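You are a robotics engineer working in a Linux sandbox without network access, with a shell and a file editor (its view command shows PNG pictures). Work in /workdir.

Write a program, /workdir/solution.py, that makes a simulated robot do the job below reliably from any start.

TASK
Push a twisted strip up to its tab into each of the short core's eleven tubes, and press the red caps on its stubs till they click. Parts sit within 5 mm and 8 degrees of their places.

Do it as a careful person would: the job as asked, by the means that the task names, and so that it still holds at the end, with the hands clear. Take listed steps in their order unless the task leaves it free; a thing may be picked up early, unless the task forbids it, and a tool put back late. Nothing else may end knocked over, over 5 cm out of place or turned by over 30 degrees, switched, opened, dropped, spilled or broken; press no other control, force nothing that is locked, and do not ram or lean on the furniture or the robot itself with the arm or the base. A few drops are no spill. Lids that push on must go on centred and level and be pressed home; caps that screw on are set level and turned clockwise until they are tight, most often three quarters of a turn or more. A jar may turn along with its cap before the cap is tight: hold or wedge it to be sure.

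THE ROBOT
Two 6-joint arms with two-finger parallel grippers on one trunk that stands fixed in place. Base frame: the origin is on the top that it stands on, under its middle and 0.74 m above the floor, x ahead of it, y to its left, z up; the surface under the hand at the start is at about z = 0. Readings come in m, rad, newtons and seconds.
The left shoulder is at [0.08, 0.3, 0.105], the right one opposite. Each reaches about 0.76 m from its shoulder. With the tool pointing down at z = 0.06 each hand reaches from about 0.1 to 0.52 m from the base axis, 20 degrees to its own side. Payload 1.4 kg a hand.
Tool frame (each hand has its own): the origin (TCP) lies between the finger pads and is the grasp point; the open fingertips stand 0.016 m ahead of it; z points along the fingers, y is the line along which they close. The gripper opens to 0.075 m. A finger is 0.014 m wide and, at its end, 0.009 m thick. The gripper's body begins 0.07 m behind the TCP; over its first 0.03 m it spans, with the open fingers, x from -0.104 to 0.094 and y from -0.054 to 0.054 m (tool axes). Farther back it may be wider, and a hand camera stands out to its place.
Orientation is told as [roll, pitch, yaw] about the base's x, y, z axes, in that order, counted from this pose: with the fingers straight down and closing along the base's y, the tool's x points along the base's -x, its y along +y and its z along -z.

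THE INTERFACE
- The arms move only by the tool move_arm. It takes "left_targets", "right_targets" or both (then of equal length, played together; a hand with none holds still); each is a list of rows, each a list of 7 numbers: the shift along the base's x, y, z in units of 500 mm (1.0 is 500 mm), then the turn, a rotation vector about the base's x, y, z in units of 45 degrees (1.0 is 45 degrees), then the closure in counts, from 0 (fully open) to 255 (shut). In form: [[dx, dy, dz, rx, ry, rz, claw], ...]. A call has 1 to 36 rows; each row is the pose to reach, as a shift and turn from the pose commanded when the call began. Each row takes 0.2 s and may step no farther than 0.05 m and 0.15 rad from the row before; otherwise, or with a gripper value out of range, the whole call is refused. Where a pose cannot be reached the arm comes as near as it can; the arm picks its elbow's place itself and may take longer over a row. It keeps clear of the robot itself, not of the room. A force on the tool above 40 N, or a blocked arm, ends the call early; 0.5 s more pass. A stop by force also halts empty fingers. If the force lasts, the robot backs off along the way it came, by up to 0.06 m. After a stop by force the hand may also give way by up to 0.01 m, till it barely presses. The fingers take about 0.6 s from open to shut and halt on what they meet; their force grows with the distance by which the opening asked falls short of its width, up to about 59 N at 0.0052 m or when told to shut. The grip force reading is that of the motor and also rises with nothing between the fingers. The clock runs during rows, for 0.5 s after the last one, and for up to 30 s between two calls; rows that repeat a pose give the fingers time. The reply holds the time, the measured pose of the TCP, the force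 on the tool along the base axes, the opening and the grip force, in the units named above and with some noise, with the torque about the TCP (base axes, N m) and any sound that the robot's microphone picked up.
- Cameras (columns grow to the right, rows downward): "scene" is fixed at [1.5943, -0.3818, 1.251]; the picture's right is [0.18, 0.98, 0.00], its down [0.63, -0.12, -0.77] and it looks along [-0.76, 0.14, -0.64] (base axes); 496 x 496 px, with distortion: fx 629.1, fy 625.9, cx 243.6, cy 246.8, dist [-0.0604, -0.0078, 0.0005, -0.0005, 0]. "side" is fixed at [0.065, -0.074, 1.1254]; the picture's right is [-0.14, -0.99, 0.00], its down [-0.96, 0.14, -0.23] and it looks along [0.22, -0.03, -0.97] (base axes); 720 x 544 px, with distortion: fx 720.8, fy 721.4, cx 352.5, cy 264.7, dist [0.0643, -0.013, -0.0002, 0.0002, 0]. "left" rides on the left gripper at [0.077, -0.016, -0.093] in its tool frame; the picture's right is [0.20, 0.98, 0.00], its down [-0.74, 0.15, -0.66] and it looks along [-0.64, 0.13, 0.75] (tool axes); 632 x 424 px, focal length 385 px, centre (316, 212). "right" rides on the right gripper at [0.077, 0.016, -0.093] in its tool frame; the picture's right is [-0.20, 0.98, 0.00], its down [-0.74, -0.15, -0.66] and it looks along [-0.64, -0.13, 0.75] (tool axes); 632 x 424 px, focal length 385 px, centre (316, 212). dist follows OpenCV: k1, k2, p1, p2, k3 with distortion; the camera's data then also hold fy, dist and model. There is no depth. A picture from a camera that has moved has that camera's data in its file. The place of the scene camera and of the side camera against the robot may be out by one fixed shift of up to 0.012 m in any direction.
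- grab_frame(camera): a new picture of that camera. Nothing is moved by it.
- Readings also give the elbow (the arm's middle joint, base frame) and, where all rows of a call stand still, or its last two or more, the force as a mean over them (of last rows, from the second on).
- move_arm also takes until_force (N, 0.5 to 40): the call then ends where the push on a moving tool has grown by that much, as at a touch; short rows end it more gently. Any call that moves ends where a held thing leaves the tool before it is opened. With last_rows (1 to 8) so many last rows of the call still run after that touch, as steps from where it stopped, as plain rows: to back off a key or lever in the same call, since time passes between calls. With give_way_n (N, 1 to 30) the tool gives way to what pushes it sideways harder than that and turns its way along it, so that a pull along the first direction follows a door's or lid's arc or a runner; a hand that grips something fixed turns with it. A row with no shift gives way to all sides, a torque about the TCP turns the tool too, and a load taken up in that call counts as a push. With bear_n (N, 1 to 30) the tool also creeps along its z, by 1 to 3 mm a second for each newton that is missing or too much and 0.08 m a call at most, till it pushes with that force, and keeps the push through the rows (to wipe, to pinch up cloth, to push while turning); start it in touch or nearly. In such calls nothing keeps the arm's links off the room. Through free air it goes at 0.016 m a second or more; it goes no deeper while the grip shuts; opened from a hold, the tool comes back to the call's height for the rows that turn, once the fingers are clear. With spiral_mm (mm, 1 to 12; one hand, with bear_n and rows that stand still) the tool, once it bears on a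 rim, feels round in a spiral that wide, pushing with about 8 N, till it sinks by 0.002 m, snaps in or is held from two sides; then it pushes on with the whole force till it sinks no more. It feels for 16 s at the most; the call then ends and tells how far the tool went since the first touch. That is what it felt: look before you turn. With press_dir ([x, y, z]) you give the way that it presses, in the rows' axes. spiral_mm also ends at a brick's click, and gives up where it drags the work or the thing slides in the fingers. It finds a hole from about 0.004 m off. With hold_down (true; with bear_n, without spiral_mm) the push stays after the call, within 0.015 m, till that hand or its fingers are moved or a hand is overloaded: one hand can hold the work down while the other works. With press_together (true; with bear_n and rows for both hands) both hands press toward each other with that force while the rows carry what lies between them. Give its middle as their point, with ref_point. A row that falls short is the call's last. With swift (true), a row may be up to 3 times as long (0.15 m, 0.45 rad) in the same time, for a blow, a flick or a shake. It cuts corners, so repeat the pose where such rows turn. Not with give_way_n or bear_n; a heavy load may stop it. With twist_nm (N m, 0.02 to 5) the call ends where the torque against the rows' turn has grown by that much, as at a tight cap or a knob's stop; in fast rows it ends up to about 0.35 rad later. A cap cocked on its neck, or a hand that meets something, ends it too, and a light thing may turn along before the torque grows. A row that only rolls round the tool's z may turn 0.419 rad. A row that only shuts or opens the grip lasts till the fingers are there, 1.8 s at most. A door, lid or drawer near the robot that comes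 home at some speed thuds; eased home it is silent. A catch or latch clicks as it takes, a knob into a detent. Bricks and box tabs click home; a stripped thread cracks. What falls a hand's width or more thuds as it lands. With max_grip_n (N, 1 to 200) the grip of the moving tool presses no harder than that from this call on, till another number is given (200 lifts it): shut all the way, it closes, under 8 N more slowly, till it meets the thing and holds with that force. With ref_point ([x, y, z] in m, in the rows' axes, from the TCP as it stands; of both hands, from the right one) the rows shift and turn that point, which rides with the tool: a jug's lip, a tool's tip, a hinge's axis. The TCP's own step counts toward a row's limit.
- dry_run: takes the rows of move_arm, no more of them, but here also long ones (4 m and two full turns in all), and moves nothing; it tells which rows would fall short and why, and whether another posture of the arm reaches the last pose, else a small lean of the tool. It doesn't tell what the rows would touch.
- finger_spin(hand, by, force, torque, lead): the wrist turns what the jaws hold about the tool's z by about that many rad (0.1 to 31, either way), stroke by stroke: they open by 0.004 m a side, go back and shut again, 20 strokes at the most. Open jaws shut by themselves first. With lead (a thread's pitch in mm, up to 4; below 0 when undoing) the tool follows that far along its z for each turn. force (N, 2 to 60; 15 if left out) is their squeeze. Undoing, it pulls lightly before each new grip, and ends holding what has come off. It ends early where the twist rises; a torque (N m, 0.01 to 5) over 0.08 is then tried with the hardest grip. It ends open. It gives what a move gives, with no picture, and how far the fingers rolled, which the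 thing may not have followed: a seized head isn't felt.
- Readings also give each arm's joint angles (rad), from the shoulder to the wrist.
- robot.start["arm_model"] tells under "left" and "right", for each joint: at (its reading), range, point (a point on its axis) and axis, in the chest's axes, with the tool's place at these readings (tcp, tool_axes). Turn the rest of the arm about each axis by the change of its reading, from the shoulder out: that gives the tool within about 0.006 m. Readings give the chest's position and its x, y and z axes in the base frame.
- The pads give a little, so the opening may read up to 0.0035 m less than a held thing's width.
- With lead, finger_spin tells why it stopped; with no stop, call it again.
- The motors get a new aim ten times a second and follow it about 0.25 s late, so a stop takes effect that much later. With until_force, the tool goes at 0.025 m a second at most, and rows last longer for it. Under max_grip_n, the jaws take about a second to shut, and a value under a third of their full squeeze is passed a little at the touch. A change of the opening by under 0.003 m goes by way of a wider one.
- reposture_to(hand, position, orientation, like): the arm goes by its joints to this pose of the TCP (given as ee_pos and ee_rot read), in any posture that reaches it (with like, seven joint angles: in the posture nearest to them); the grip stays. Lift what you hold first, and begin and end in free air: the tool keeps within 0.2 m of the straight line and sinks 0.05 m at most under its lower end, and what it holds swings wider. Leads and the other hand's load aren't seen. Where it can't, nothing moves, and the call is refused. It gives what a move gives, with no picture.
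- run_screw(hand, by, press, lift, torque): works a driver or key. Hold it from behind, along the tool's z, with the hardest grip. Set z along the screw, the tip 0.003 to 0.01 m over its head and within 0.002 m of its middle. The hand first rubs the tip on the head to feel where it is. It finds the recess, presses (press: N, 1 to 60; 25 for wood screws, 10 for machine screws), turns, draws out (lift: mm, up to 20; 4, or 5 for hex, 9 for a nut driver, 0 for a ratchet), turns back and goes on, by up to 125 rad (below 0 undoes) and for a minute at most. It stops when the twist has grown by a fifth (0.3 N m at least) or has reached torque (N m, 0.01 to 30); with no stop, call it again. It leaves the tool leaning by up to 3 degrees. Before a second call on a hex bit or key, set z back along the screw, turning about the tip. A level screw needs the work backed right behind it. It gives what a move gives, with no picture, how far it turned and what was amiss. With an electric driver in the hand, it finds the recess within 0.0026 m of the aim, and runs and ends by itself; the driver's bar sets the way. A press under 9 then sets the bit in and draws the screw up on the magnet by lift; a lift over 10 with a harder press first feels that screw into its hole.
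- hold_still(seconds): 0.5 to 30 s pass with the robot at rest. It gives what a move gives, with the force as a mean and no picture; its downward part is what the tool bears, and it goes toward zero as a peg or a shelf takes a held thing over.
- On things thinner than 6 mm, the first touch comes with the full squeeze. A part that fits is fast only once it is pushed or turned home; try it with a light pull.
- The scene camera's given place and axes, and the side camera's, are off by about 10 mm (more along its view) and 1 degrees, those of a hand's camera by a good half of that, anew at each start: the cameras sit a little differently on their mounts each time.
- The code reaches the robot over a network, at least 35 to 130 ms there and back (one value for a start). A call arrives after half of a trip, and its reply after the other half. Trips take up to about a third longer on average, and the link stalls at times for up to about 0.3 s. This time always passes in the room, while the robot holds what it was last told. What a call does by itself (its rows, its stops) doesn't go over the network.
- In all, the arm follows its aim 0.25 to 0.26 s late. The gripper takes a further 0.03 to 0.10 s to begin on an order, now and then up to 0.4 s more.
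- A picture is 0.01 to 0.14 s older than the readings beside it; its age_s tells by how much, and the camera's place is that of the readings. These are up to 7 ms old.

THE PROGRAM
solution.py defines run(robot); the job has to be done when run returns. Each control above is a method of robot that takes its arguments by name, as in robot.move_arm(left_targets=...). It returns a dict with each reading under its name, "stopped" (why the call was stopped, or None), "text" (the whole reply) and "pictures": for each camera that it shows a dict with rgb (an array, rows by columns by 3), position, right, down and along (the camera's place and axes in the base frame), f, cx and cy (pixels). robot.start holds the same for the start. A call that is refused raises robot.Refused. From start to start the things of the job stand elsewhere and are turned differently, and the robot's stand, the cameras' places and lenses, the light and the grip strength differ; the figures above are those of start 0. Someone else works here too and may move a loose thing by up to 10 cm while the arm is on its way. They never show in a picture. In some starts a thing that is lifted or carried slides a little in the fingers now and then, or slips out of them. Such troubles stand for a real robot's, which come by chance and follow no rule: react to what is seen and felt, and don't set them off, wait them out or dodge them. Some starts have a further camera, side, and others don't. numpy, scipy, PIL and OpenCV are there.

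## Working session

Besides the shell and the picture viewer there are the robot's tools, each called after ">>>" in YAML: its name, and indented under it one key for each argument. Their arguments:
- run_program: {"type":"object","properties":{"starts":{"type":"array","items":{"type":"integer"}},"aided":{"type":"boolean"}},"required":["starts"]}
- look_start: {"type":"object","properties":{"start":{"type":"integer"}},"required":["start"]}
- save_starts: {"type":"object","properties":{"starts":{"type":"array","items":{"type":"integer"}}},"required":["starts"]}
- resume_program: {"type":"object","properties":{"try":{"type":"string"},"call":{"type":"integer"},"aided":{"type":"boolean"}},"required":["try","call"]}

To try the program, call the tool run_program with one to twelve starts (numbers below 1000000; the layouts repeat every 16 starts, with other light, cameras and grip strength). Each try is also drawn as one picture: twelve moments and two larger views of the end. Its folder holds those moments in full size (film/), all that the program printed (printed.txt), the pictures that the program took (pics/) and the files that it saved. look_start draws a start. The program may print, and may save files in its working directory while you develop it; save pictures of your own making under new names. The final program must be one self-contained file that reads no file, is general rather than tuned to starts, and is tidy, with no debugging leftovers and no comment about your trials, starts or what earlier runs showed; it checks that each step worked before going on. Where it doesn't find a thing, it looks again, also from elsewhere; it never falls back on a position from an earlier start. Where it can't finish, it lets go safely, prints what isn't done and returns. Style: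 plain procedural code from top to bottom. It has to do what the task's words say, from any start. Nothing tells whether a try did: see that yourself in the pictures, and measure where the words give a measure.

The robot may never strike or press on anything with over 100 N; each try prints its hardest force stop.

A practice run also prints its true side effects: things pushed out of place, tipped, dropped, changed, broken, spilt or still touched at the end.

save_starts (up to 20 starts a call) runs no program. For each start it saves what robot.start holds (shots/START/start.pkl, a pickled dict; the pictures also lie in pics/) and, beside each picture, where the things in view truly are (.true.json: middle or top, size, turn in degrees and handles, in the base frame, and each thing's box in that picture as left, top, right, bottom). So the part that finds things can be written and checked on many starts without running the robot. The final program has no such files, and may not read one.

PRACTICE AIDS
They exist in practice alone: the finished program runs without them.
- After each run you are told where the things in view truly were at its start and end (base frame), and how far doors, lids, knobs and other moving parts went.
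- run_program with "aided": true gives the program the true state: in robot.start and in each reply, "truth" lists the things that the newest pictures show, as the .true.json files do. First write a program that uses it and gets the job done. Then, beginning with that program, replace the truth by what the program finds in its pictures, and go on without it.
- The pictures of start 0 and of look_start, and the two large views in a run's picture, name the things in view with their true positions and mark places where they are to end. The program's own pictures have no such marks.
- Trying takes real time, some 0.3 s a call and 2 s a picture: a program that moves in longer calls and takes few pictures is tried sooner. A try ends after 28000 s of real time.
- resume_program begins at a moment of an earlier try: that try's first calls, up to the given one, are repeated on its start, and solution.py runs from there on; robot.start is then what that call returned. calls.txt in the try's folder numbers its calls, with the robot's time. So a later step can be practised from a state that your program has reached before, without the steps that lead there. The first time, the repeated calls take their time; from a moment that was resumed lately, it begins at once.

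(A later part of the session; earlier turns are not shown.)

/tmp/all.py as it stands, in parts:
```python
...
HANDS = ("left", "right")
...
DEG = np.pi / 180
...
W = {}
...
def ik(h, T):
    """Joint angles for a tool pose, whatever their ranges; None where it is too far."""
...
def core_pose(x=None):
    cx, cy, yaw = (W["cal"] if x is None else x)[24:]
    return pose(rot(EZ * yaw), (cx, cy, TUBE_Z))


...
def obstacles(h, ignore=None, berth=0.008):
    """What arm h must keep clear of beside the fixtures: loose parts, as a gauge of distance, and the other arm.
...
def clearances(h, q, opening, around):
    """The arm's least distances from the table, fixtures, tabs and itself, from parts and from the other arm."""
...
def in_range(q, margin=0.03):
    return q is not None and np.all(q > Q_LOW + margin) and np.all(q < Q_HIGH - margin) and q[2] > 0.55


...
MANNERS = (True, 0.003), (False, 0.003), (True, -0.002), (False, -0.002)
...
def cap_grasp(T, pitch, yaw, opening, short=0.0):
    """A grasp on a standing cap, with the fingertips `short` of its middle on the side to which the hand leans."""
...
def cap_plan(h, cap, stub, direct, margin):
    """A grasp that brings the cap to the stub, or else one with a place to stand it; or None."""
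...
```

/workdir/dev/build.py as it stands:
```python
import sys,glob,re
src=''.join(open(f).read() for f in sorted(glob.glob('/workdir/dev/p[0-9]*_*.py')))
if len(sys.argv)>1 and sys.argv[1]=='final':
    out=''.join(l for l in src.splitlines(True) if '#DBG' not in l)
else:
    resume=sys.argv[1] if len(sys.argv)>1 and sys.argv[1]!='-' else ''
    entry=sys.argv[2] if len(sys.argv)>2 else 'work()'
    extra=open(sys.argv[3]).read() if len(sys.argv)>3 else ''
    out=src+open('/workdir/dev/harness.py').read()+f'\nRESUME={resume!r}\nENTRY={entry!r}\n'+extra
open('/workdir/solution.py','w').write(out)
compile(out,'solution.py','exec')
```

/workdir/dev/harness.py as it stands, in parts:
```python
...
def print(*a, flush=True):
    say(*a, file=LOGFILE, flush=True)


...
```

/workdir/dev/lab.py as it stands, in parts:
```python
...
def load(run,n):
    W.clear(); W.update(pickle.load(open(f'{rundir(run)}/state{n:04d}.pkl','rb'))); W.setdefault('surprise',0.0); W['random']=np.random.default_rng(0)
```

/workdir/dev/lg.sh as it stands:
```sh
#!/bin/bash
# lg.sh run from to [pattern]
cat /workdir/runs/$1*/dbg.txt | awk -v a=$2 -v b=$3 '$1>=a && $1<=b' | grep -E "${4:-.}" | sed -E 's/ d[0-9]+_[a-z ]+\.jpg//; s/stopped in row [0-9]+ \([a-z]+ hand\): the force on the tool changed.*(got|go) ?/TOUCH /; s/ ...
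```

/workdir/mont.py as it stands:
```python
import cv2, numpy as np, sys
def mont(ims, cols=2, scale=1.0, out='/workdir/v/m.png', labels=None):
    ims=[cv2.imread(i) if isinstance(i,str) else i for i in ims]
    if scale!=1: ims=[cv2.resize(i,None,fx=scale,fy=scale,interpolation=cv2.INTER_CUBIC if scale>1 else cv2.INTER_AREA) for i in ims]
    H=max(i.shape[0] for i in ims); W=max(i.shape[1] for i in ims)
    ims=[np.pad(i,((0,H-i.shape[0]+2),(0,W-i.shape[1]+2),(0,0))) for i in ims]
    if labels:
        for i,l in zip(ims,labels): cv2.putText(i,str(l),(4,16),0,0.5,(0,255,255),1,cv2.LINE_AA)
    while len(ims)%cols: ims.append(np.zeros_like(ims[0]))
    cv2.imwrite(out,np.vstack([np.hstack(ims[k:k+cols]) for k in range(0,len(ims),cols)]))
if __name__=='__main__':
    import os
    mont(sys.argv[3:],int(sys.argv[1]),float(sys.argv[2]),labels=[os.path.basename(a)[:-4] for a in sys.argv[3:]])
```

```bash
cd /workdir/dev; cat > /tmp/t5.py <<'E'
from lab import *
for run,ns in (('050_start221',(73,99,124,146)),('050_start218',(83,111,135,158,182))):
    for n in ns:
        load(run,n)
        print(run,n,[(c['T'][:3,3].round(3).tolist(),c['whole'],c['fails'],round(c['support'],2)) for c in W['caps']])
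load('050_start221',146)
W['filled'][:]=True
for c in W['caps']:
    for h in HANDS:
        for direct,margin in MANNERS:
            t=time.time(); g=cap_plan(h,c,0,direct,margin); print(c['T'][:3,3],h,direct,margin,g and g['info'],round(time.time()-t,1))
E
PYTHONPATH=.:$PYTHONPATH python /tmp/t5.py; grep -n "def on_mat" -A6 p*.py; sed -n 140,350p p5_move.py
```

```text
050_start221 73 [([0.102, 0.034, 0.01], np.False_, 0, np.float64(1.01)), ([0.337, -0.139, 0.01], np.True_, 0, np.float64(1.01))]
050_start221 99 [([0.338, -0.144, 0.01], np.True_, 0, np.float64(1.01)), ([0.102, 0.034, 0.01], np.False_, 0, np.float64(1.01))]
050_start221 124 [([0.337, -0.141, 0.01], np.True_, 0, np.float64(1.01)), ([0.102, 0.034, 0.01], np.False_, 0, np.float64(1.01))]
050_start221 146 [([0.338, -0.139, 0.01], np.True_, 0, np.float64(1.01)), ([0.102, 0.034, 0.01], np.False_, 0, np.float64(1.01))]
050_start218 83 [([0.393, -0.029, 0.084], np.False_, 0, np.float64(0.25)), ([0.24, -0.161, 0.01], np.True_, 0, np.float64(1.01))]
050_start218 111 [([0.393, -0.029, 0.084], np.False_, 0, np.float64(0.25))]
050_start218 135 [([0.393, -0.029, 0.084], np.False_, 0, np.float64(0.25))]
050_start218 158 [([0.389, -0.038, 0.077], np.False_, 0, np.float64(0.45))]
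050_start218 182 [([0.391, -0.032, 0.077], np.False_, 0, np.float64(0.66))]
[ 0.338 -0.139  0.01 ] left True 0.003 None 0.2
[ 0.338 -0.139  0.01 ] left False 0.003 None 0.2
[ 0.338 -0.139  0.01 ] left True -0.002 None 0.2
[ 0.338 -0.139  0.01 ] left False -0.002 None 0.6
[ 0.338 -0.139  0.01 ] right True 0.003 None 0.4
[ 0.338 -0.139  0.01 ] right False 0.003 None 0.6
[ 0.338 -0.139  0.01 ] right True -0.002 None 0.4
[ 0.338 -0.139  0.01 ] right False -0.002 None 1.1
[0.102 0.034 0.009] left True 0.003 None 0.4
[0.102 0.034 0.009] left False 0.003 None 0.7
[0.102 0.034 0.009] left True -0.002 None 0.5
[0.102 0.034 0.009] left False -0.002 None 0.7
[0.102 0.034 0.009] right True 0.003 None 0.4
[0.102 0.034 0.009] right False 0.003 None 0.7
[0.102 0.034 0.009] right True -0.002 None 0.4
[0.102 0.034 0.009] right False -0.002 None 0.8
p3_strip.py:163:def on_mat(p):
p3_strip.py-164-    x, y, _ = apply(inv(core_pose()), p)
p3_strip.py-165-    return -0.34 < x < 0.22 and abs(y) < 0.61 and not (-0.002 < x < 0.2 and abs(y) < 0.175)
p3_strip.py-166-
p3_strip.py-167-
p3_strip.py-168-def in_core(X):
p3_strip.py-169-    Y = apply(inv(core_pose()), X)
    start, aim = read_pose(h) if W["aim"][h] is None else W["aim"][h], fk(h, q - offsets(h))
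    return [*(2 * (aim - start)[:3, 3]), *(rotvec(aim[:3, :3] @ start[:3, :3].T) / (45 * DEG)), claw]


def claw_for(opening):
    return float(np.clip(255 * (1 - opening / FULL_OPENING), 0, 255))


def is_allowed(h, q, opening):
    """Whether the robot would take a posture; near its body it is asked."""
    if not near_body(h, q, opening):
        return True
    answer = W["robot"].dry_run(**{h + "_targets": [row(h, q, claw_for(opening))]})["text"]
    return not ("robot's body" in answer and "no clear posture" in answer)


def play(h, path, opening=None, contact=False, **options):
    """Run the arm through joint angles. Returns why it ended early, or None."""
    if any(q is None for q in path) or len(path) > 36:
        return "out of reach"
    rows = []
    for q, width in zip(path, np.broadcast_to(opening, len(path))):
        if width is not None:
            W["claw"][h] = claw_for(width)
        rows.append(row(h, q, W["claw"][h]))
    try:
        reply = call("move_arm", **{h + "_targets": rows}, **options)
    except W["robot"].Refused as refusal:
        dbg("REFUSED", refusal)  #DBG
        return str(refusal)
    trouble = reply["stopped"] or ("out of reach" if "out of reach" in reply["text"] else None)
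    W["aim"][h] = fk(h, path[-1] - offsets(h)) if contact and not trouble else None
    return trouble


def commanded(h):
    return joints(h) if W["aim"][h] is None else ik(h, W["aim"][h]) + offsets(h)


def line(h, A, B, step):
    """Joint angles along the straight way between two tool poses."""
    d = gap(A, B)
    n = int(max(np.linalg.norm(d[:3]) / step, np.linalg.norm(d[3:]) / (4 * step))) + 1
    return [ik(h, nudge(A, d * k / n)) for k in range(1, n + 1)]


def move(h, T, step=0.025, rest=0, **options):
    """Move the tool straight to a pose."""
    path = line(h, fk(h, commanded(h)), T, step)
    return play(h, path + path[-1:] * rest, **options)


def settle(h, T, within=0.0008):
    """Take out the arm's lag; a turn counts by what it does a strip's length away."""
    for _ in range(3):
        d = gap(tool_pose(h), T)
        if max(np.linalg.norm(d[:3]), 0.1 * np.linalg.norm(d[3:])) < within:
            break
        move(h, T)


def set_down(h, T, up, press, short=0.008):
    """Come down to a pose along `up`. If something is met a little short of it, stay there without pressing."""
    above = shifted(T, 0.015 * up)
    if move(h, above, 0.015):
        return False
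    settle(h, above, 0.0012)
    move(h, shifted(T, -press * up), 0.004, contact=True, until_force=28)
    miss = (tool_pose(h) - T)[:3, 3]
    high, aside = miss @ up, miss - (miss @ up) * up
    dbg("down", high * 1000, aside * 1000, W["reply"][h + "_wrist_force"])  #DBG
    if high > short or np.linalg.norm(aside) > 0.75 * short:
        return False
    return not move(h, shifted(T, (high + 0.0005) * up - aside), contact=True)


def set_jaws(h, opening, **options):
    return play(h, [commanded(h)] * 2, opening, **options)


def sweep(h, a, b):
    """Joint angles from a to b, in steps that fit a row."""
    n = int(max(abs(b - a).max() / 0.11, 1))
    while True:
        path = np.linspace(a, b, n + 1)
        poses = [fk(h, q) for q in path]
        steps = np.array([gap(A, B) for A, B in zip(poses, poses[1:])])
        if np.linalg.norm(steps[:, :3], axis=1).max() < 0.042 and np.linalg.norm(steps[:, 3:], axis=1).max() < 0.135:
            return list(path[1:])
        n += 1 + n // 6


def route(h, goal):
    """A free way to the goal, by one more posture if need be; None if none is found."""
    around, start = obstacles(h), commanded(h)
    ends = np.minimum(*(clearances(h, q, opening_of(h), around) for q in (start, goal)))
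    margins = np.minimum(ends - 0.002, (0.02, 0.02, 0.025))
    vias = [(start + goal) / 2, REST]
    vias += list((start + goal) / 2 + (0, -0.2, -0.1, 0, 0, 0)
                 + W["random"].normal(size=(150, 6)) * (0.3, 0.25, 0.3, 0.3, 0.3, 0.3))
    for via in sorted(vias, key=lambda q: np.linalg.norm(q - start) + np.linalg.norm(q - goal)):
        if in_range(via) and np.all(clearances(h, via, opening_of(h), around) > margins):
            path = sweep(h, start, via) + sweep(h, via, goal)
            if all(np.all(clearances(h, q, opening_of(h), around) > margins) for q in path):
                return path
    return None


def travel(h, goal, opening=None, make_way=True):
    """Go to a posture through free air; the other arm makes way if it must. True on arrival."""
    if not in_range(goal, 0):
        return False
    if make_way and clearances(h, goal, FULL_OPENING, obstacles(h))[2] < 0.02:
        park(OTHER[h])
    path = route(h, goal)
    if path is None and make_way and park(OTHER[h]):
        path = route(h, goal)
    if path is None:
        return False
    path.append(goal)
    return not any(play(h, path[k:k + 36], opening) for k in range(0, len(path), 36))


def make_room(h, way):
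    """Park the other arm if it is near any of these tool poses."""
    around = obstacles(h)
    if any(q is not None and clearances(h, q, FULL_OPENING, around)[2] < 0.03 for q in (ik(h, T) for T in way)):
        park(OTHER[h])


def park(h):
    return abs(joints(h) - REST).max() > 0.05 and travel(h, REST, make_way=False)


# ---------------------------------------------------------------- looking

def look(h):
    """Take a picture with this hand's camera; what either arm hides is masked."""
    picture = W["robot"].grab_frame(camera=h)["pictures"][h]
    view = make_view(h, picture, opening_of(h))
    hidden = np.zeros(view["grey"].shape, np.uint8)
    for part in hand_parts(opening_of(OTHER[h])):
        cover(view, hidden, apply(tool_pose(OTHER[h]), part))
    for *p, r in arm_balls(OTHER[h], joints(OTHER[h]), 0):
        depth = apply(inv(view["T"]), p)[2]
        if r > 0.025 and depth > r:
            centre = np.round(project(view, p)).astype(int).tolist()
            cv2.circle(hidden, centre, int(0.9 * r * view["f"] / depth), 1, -1)
    view["free"] *= 1 - cv2.dilate(hidden, np.ones((5, 5)))
    return view


def blank_view(h):
    """A view in the tool's frame with the fingers' mask, to judge what a pose would show."""
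    view = {"T": mount(h), "f": 385.0, "centre": np.array([316.0, 212.0])}
    hidden = np.ones((424, 632), np.uint8)
    hidden[1:-1, 1:-1] = 0
    for part in hand_parts(FULL_OPENING):
        cover(view, hidden, part)
    view["free"] = 1 - cv2.dilate(hidden, np.ones((31, 31))).astype(np.float32)
    return view


def shown(view, T, X, blockers):
    """Which points the camera would see with the tool at T, past some balls."""
    Y = apply(inv(T), X)
    seen = (sample(view["free"], project(view, Y)) > 0.99) & (apply(inv(view["T"]), Y)[:, 2] > 0.05)
    eye = apply(T, view["T"][:3, 3])
    rays, centres = X - eye, blockers[:, :3] - eye
    t = np.clip(rays @ centres.T / np.sum(rays ** 2, 1)[:, None], 0, 1)
    return seen & np.all(np.linalg.norm(t[..., None] * rays[:, None] - centres, axis=2) > blockers[:, 3] + 0.003, 1)


def viewpoints(h, X, weights, eyes, penalties=0.0, way=None):
    """Free postures that show points X from one of the given eyes, the best first.

    The other arm is reckoned with only if its way is given, as tool poses; else it can make room.
    """
    view, (parts, other), rng, now = blank_view(h), obstacles(h), W["random"], joints(h)
    middle = np.average(X, 0, weights)
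    options = []
    for eye, penalty in zip(eyes, np.broadcast_to(penalties, len(eyes))):
        ahead = unit(middle - eye)
        right = unit(np.cross(ahead, (0.01, 0.002, 1)))
        aimed = np.c_[right, np.cross(ahead, right), ahead]
        for turn in np.arange(12) * 30 * DEG + rng.uniform(0, 30 * DEG):
            off_centre = rot((rng.uniform(-0.4, 0), rng.uniform(-0.2, 0.2), 0))
            T = pose(aimed @ rot(EZ * turn) @ off_centre, eye) @ inv(view["T"])
            q = ik(h, T) if T[2, 3] > 0.04 else None
            if in_range(q, 0.06):
                share = np.average(shown(view, T, X, other if way else other[:0]), 0, weights)
                options.append((penalty - share + 0.015 * np.linalg.norm(q - now), q))
    other = np.vstack([other] + [big(arm_balls(OTHER[h], ik(OTHER[h], T), 0.02)) for T in way or ()])
    for _, q in sorted(options, key=lambda o: o[0]):
        if np.all(clearances(h, q, FULL_OPENING, (parts, other)) > (0.02, 0.02, 0.025 if way else -9)):
            yield q


def eyes_round(point, distances, bearings, elevations, count=60):
    """Random places round a point, within ranges of distance, bearing and elevation (degrees)."""
    d, b, e = (W["random"].uniform(*sorted(span), count) for span in (distances, bearings, elevations))
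    return point + d[:, None] * np.c_[np.cos(e * DEG) * np.cos(b * DEG), np.cos(e * DEG) * np.sin(b * DEG),
                                      np.sin(e * DEG)]


def go_to_see(h, X, eyes, weights=None, penalties=0.0, way=None):
    """Bring an empty hand to the best viewpoint that it can get to. True on arrival."""
    options = itertools.islice(viewpoints(h, X, weights, eyes, penalties, way), 4)
    return any(travel(h, q, FULL_OPENING, make_way=not way) for q in options)
```

```bash
cd /workdir/dev; cat > /tmp/t5.py <<'E'
from lab import *
load('050_start218',182)
print(core_pose()[:3,3], W['capped'])
for c in W['caps']:
    for h in HANDS:
        for direct,margin in MANNERS:
            t=time.time(); g=cap_plan(h,c,1,direct,margin); print(c['T'][:3,3],h,direct,margin,g and g['info'],round(time.time()-t,1))
    around=obstacles('right',c,0.003)
    for p in (0,10,20,30,40):
        for y in (0,-30,30):
            g=cap_grasp(c['T'],p*DEG,y*DEG,0.046); q=ik('right',g['tool'])
            print(p,y,q is not None and in_range(q), q is not None and clearances('right',q,0.046,around))
E
PYTHONPATH=.:$PYTHONPATH python /tmp/t5.py; grep -n "def is_clear" -A16 p*.py; grep -n "^FIXTURES" -B3 -A8 p*.py;  W=200 ./lg.sh 050_start218 111 184 | head
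```

```text
[ 0.301 -0.109  0.045] [True, False]
[ 0.391 -0.032  0.077] left True 0.003 None 0.0
[ 0.391 -0.032  0.077] left False 0.003 None 0.2
[ 0.391 -0.032  0.077] left True -0.002 None 0.0
[ 0.391 -0.032  0.077] left False -0.002 None 0.2
[ 0.391 -0.032  0.077] right True 0.003 None 0.3
[ 0.391 -0.032  0.077] right False 0.003 None 0.3
[ 0.391 -0.032  0.077] right True -0.002 None 0.3
[ 0.391 -0.032  0.077] right False -0.002 None 0.3
0 0 True [-0.019  0.117  0.104]
0 -30 True [-0.014  0.118  0.089]
0 30 False [-0.02   0.111  0.08 ]
10 0 True [-0.018  0.116  0.091]
10 -30 True [-0.011  0.117  0.082]
10 30 True [-0.02   0.115  0.085]
20 0 True [-0.016  0.112  0.09 ]
20 -30 True [-0.008  0.106  0.074]
20 30 True [-0.02   0.106  0.103]
30 0 True [-0.014  0.088  0.095]
30 -30 True [-0.005  0.083  0.059]
30 30 True [-0.019  0.083  0.119]
40 0 True [-0.012  0.063  0.1  ]
40 -30 True [-0.002  0.059  0.052]
40 30 True [-0.019  0.059  0.135]
p7_strips.py:38:def is_clear(h, tool, up, opening, around, margins):
p7_strips.py-39-    """Whether the hand can come down to a grasp, shut and rise again."""
p7_strips.py-40-    qs = [ik(h, shifted(tool, d)) for d in (0 * up, 0.015 * up, 0.04 * up, 0.04 * up + 0.04 * EZ)]
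p7_strips.py-41-    checks = zip(qs + qs[:1], [opening] * 4 + [opening / 3])
p7_strips.py-42-    return (all(in_range(q, 0.06) for q in qs)
p7_strips.py-43-            and all(np.all(clearances(h, q, o, around)[:2] > margins) for q, o in checks)
p7_strips.py-44-            and all(is_allowed(h, q, opening) for q in qs[::3]))
p7_strips.py-45-
p7_strips.py-46-
p7_strips.py-47-def pick(h, grasp, lift):
p7_strips.py-48-    """Take a part as planned, `lift` higher than the map has it, and raise it. True if it was taken."""
p7_strips.py-49-    tool, up = shifted(grasp["tool"], lift * EZ), grasp["up"]
p7_strips.py-50-    if not travel(h, ik(h, shifted(tool, 0.04 * (up + EZ))), grasp["opening"]):
p7_strips.py-51-        return False
p7_strips.py-52-    if not move(h, shifted(tool, 0.04 * up)) and set_down(h, tool, up, 0.001):
p7_strips.py-53-        dbg("at grasp", gap(tool, tool_pose(h)) * SC)  #DBG
p7_strips.py-54-        set_jaws(h, 0)
p1_base.py-36-LABEL, SEAMS, SEAM_END = (0.0476, 0.0778, -0.0901, -0.0198, 0.0214), (0.0165, 0.111), 0.1607
p1_base.py-37-STUBS, STUB_TOP, COLLAR_TOP, CORE_TOP = np.array([(0.0565, 0.135), (0.0565, -0.135)]), 0.0855, 0.071, 0.067
p1_base.py-38-# Boxes in its frame, with z from the table: body, brackets, clamp, capped stubs; the racks' plates and combs.
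p1_base.py:39:FIXTURES = np.array([[(0, 0.128), (-0.166, 0.166), (0, CORE_TOP)], [(0, 0.115), (-0.192, 0.192), (0, 0.03)],
p1_base.py-40-                     [(0.085, 0.17), (0.025, 0.078), (0, 0.1)]]
p1_base.py-41-                    + [[(x - 0.012, x + 0.012), (y - 0.012, y + 0.012), (0, 0.09)] for x, y in STUBS]
p1_base.py-42-                    + [[x, y, (0, z)] for y in ((0.196, 0.405), (-0.372, -0.196))
p1_base.py-43-                       for x, z in (((-0.105, 0.069), 0.008), ((-0.075, -0.047), 0.025), ((0.01, 0.056), 0.029))])
p1_base.py-44-RACKED_Z, WALL = 0.03, 0.6
p1_base.py-45-
p1_base.py-46-# All that the program knows: readings, commands, calibration and the map of the parts.
p1_base.py-47-W = {}
111 cap seen 1 [-0.016,-0.329,0.089,-0.047,-0.044,-0.0] [([0.399, -0.029, 0.078], 88), ([0.365, 0.03, 0.081], 0)]
111 sim 275.3 real 423 cpu 93
135 sim 371.5 real 604 cpu 143
158 sim 462.3 real 756 cpu 191
182 sim 556.2 real 890 cpu 235
184 sim 570.3 real 896 cpu 235
```

View /workdir/runs/050_start218/film.png

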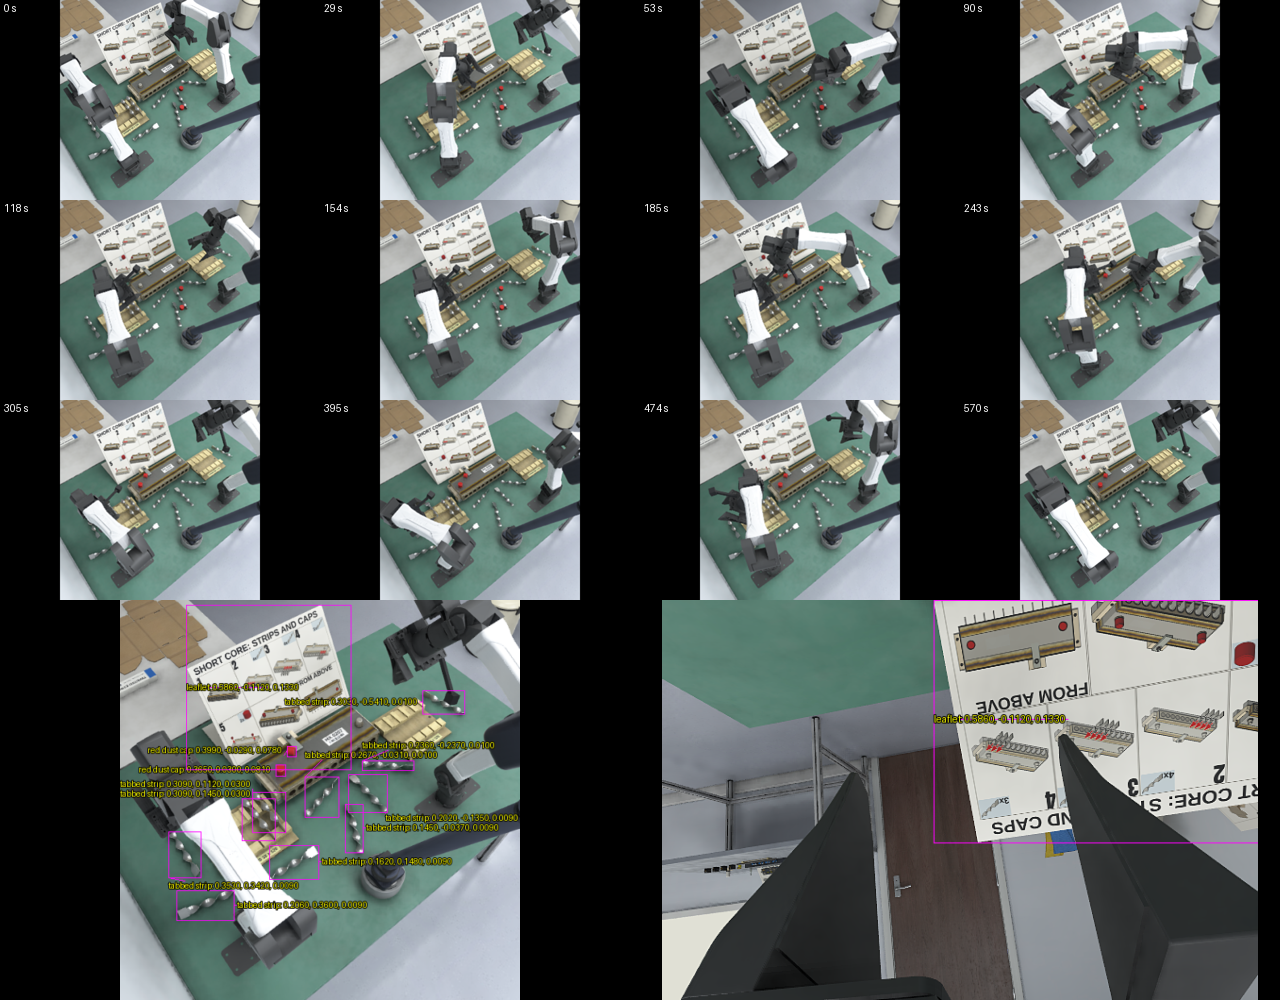

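```bash
cd /workdir/dev; python build.py final; python unused.py; awk 'length>120 {print FILENAME": "FNR": "length}' ../solution.py; wc -l ../solution.py; grep -n -i -E "dbg|truth|pickle|open\(|traceback" ../solution.py; sed -n 1,205p ../solution.py
```

```text
unused top {'run'}
row_of_mouths shadows {'row'}
merge unused {'T'}
find_core shadows {'row'}
2391 lines []
2391 ../solution.py
"""Push eleven twisted strips into the short core's tubes, then press the red caps onto its stubs.

The hand cameras calibrate both arms on the core and map the loose parts. One hand holds a strip
by its tab while the other hand's camera guides it into the tube.
"""
import functools
import itertools
import math

import cv2
import numpy as np
from scipy.spatial import cKDTree
from scipy.spatial.distance import cdist
from scipy.spatial.transform import Rotation

HANDS = ("left", "right")
SIDE = {"left": 1.0, "right": -1.0}
OTHER = {"left": "right", "right": "left"}
EX, EY, EZ = np.eye(3)
DOWN = np.diag([-1.0, 1.0, -1.0])
DEG = np.pi / 180

# The arm: link lengths, the forearm's bend, the tool's offset from the roll axis; joint ranges and the rest posture.
UPPER, FORE, BEND, WRIST, TOOL, CRANK = 0.264, 0.2522, 0.2402, 0.074, 0.166, 0.0443
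Q_LOW = np.array([-2.0, -1.535, 0.035, -1.535, -1.535, -2.059])
Q_HIGH = np.array([2.0, 2.059, 3.054, 1.535, 1.535, 2.059])
REST = np.array([0.0, -0.45, 1.55, 1.4, 0.0, 0.0])
FULL_OPENING, FINGER_TIP = 0.075, 0.013
# A finger's cross-sections in the tool frame: z, the x of its sloping back, its thickness.
FINGER = np.array([(0.012, -0.006, 0.0025), (-0.014, -0.027, 0.007), (-0.033, -0.043, 0.0145),
                   (-0.048, -0.062, 0.021), (-0.058, -0.097, 0.027), (-0.070, -0.097, 0.029)])

# The core. Its frame lies in the middle mouth, with x along the tubes and z up.
TUBES, TUBE_PITCH, TUBE_RADIUS, TUBE_Z = 11, 0.028, 0.0105, 0.045
MOUTHS = np.outer(5 - np.arange(TUBES), EY) * TUBE_PITCH
LABEL, SEAMS, SEAM_END = (0.0476, 0.0778, -0.0901, -0.0198, 0.0214), (0.0165, 0.111), 0.1607
STUBS, STUB_TOP, COLLAR_TOP, CORE_TOP = np.array([(0.0565, 0.135), (0.0565, -0.135)]), 0.0855, 0.071, 0.067
# Boxes in its frame, with z from the table: body, brackets, clamp, capped stubs; the racks' plates and combs.
FIXTURES = np.array([[(0, 0.128), (-0.166, 0.166), (0, CORE_TOP)], [(0, 0.115), (-0.192, 0.192), (0, 0.03)],
                     [(0.085, 0.17), (0.025, 0.078), (0, 0.1)]]
                    + [[(x - 0.012, x + 0.012), (y - 0.012, y + 0.012), (0, 0.09)] for x, y in STUBS]
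                    + [[x, y, (0, z)] for y in ((0.196, 0.405), (-0.372, -0.196))
                       for x, z in (((-0.105, 0.069), 0.008), ((-0.075, -0.047), 0.025), ((0.01, 0.056), 0.029))])
RACKED_Z, WALL = 0.03, 0.6

# All that the program knows: readings, commands, calibration and the map of the parts.
W = {}


# ---------------------------------------------------------------- geometry

def rot(v):
    x, y, z = map(float, v)
    angle = math.hypot(x, y, z) + 1e-30
    x, y, z, c, s, k = x / angle, y / angle, z / angle, math.cos(angle), math.sin(angle), 1 - math.cos(angle)
    return np.array([(c + x * x * k, x * y * k - z * s, x * z * k + y * s),
                     (x * y * k + z * s, c + y * y * k, y * z * k - x * s),
                     (x * z * k - y * s, y * z * k + x * s, c + z * z * k)])


def rotvec(R):
    axis, cosine = np.array([R[2, 1] - R[1, 2], R[0, 2] - R[2, 0], R[1, 0] - R[0, 1]]) / 2, (R.trace() - 1) / 2
    sine = math.hypot(*axis) + 1e-30
    return axis * (math.atan2(sine, cosine) / sine) if cosine > -0.99 else Rotation.from_matrix(R).as_rotvec()


def pose(R=np.eye(3), p=(0, 0, 0)):
    T = np.zeros((4, 4))
    T[:3, :3], T[:3, 3], T[3, 3] = R, p, 1
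    return T


def inv(T):
    return pose(T[:3, :3].T, -T[:3, :3].T @ T[:3, 3])


def apply(T, X):
    return np.asarray(X) @ T[:3, :3].T + T[:3, 3]


def nudge(T, x):
    """T moved by a shift and a turn that are given in its own axes."""
    return T @ pose(rot(x[3:6]), x[:3])


def gap(A, B):
    """The shift and turn, in A's axes, that lead from A to B."""
    D = inv(A) @ B
    return np.r_[D[:3, 3], rotvec(D[:3, :3])]


def shifted(T, d):
    return pose(T[:3, :3], T[:3, 3] + d)


def unit(v):
    return v / (np.linalg.norm(v, axis=-1, keepdims=True) + 1e-12)


def heading(T):
    return np.arctan2(T[1, 0], T[0, 0])


def wrap(a, period=2 * np.pi):
    return (a + period / 2) % period - period / 2


# ---------------------------------------------------------------- kinematics

def arm_chain(h, q):
    """The tool's pose, and the shoulder, elbow, pitch joint and wrist centre."""
    pitch = q[1] + q[2] + q[3]
    angles = np.array([q[1], q[1] + q[2] - BEND, pitch])
    lengths = np.array([UPPER, FORE, WRIST])
    out = 0.02 + np.r_[0, np.cumsum(lengths * np.sin(angles))]
    up = 0.105 + np.r_[0, np.cumsum(lengths * np.cos(angles))]
    places = np.c_[0.06 + out * np.cos(q[0]), 0.3 * SIDE[h] + out * np.sin(q[0]), up]
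    R = rot(EZ * q[0]) @ rot(EY * pitch) @ rot(EX * q[4]) @ rot(EZ * q[5])
    return pose(R, places[3] + R @ (CRANK, 0, TOOL)), places


def fk(h, q):
    return arm_chain(h, q)[0]


def ik(h, T):
    """Joint angles for a tool pose, whatever their ranges; None where it is too far."""
    x, y, z = (T[:3] @ (-CRANK, 0, -TOOL, 1) - (0.06, 0.3 * SIDE[h], 0.105)).tolist()
    turn = math.atan2(y, x)
    M = rot((0, 0, -turn)) @ T[:3, :3]
    pitch = math.atan2(M[0, 2], M[2, 2]) % (2 * np.pi)
    out, up = math.hypot(x, y) - 0.02 - WRIST * math.sin(pitch), z - WRIST * math.cos(pitch)
    c = (out ** 2 + up ** 2 - UPPER ** 2 - FORE ** 2) / (2 * UPPER * FORE)
    if abs(c) >= 1:
        return None
    elbow = math.acos(c)
    shoulder = math.atan2(out, up) - math.atan2(FORE * math.sin(elbow), UPPER + FORE * c)
    return np.array([turn, shoulder, elbow + BEND, pitch - shoulder - elbow - BEND,
                     math.atan2(-M[1, 2], math.hypot(M[1, 0], M[1, 1])), math.atan2(M[1, 0], M[1, 1])])


def read_pose(h):
    r = W["reply"]
    return pose(Rotation.from_euler("xyz", r[h + "_ee_rot"]).as_matrix() @ DOWN, r[h + "_ee_pos"])


def given_pose(picture):
    u, _, vt = np.linalg.svd(np.c_[picture["right"], picture["down"], picture["along"]])
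    return pose(u @ vt, picture["position"])


# ---------------------------------------------------------------- calibration
# Unknowns: for each arm six joint offsets and six errors of its camera's mount; the core's x, y, yaw.

def offsets(h, x=None):
    k = 12 * HANDS.index(h)
    return (W["cal"] if x is None else x)[k:k + 6]


def mount(h, x=None):
    k = 12 * HANDS.index(h) + 6
    return nudge(W["mount"][h], (W["cal"] if x is None else x)[k:k + 6])


def camera_pose(h, q, x=None):
    return fk(h, q + offsets(h, x)) @ mount(h, x)


def core_pose(x=None):
    cx, cy, yaw = (W["cal"] if x is None else x)[24:]
    return pose(rot(EZ * yaw), (cx, cy, TUBE_Z))


def start_calibration():
    arm = np.r_[np.array([0.7, 1.2, 1.0, 1.5, 1.6, 1.6]) * DEG, 0.004, 0.004, 0.008, [0.5 * DEG] * 3]
    W["cal"] = np.r_[np.zeros(24), 0.33, -0.1, 0.0]
    W["cov"] = np.diag(np.r_[arm, arm, 0.3, 0.3, 0.3] ** 2)
    W["surprise"] = 0.0


def slopes(f, x):
    return np.array([(f(x + 1e-6 * e) - f(x - 1e-6 * e)) / 2e-6 for e in np.eye(len(x))]).T


def learn(residual, noise):
    """An iterated Kalman update of the calibration from a residual that should be zero; notes the worst surprise."""
    x = W["cal"]
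    for _ in range(3):
        J = slopes(residual, x)
        miss, weight = residual(x) + J @ (W["cal"] - x), np.linalg.inv(J @ W["cov"] @ J.T + noise)
        gain = W["cov"] @ J.T @ weight
        x = W["cal"] - gain @ miss
    W["surprise"] = max(W["surprise"], miss @ weight @ miss)
    keep = np.eye(len(x)) - gain @ J
    W["cal"], W["cov"] = x, keep @ W["cov"] @ keep.T + gain @ noise @ gain.T


def joint_play(view, T):
    """The covariance that the joints' play gives to a pose T measured in this view."""
    h, q = view["hand"], view["q"]
    seen = inv(camera_pose(h, q)) @ T
    J = slopes(lambda d: gap(T, camera_pose(h, q + d) @ seen), np.zeros(6))
    return J @ np.diag((np.array([0.2, 0.1, 0.1, 0.15, 0.2, 0.2]) * DEG) ** 2) @ J.T
```

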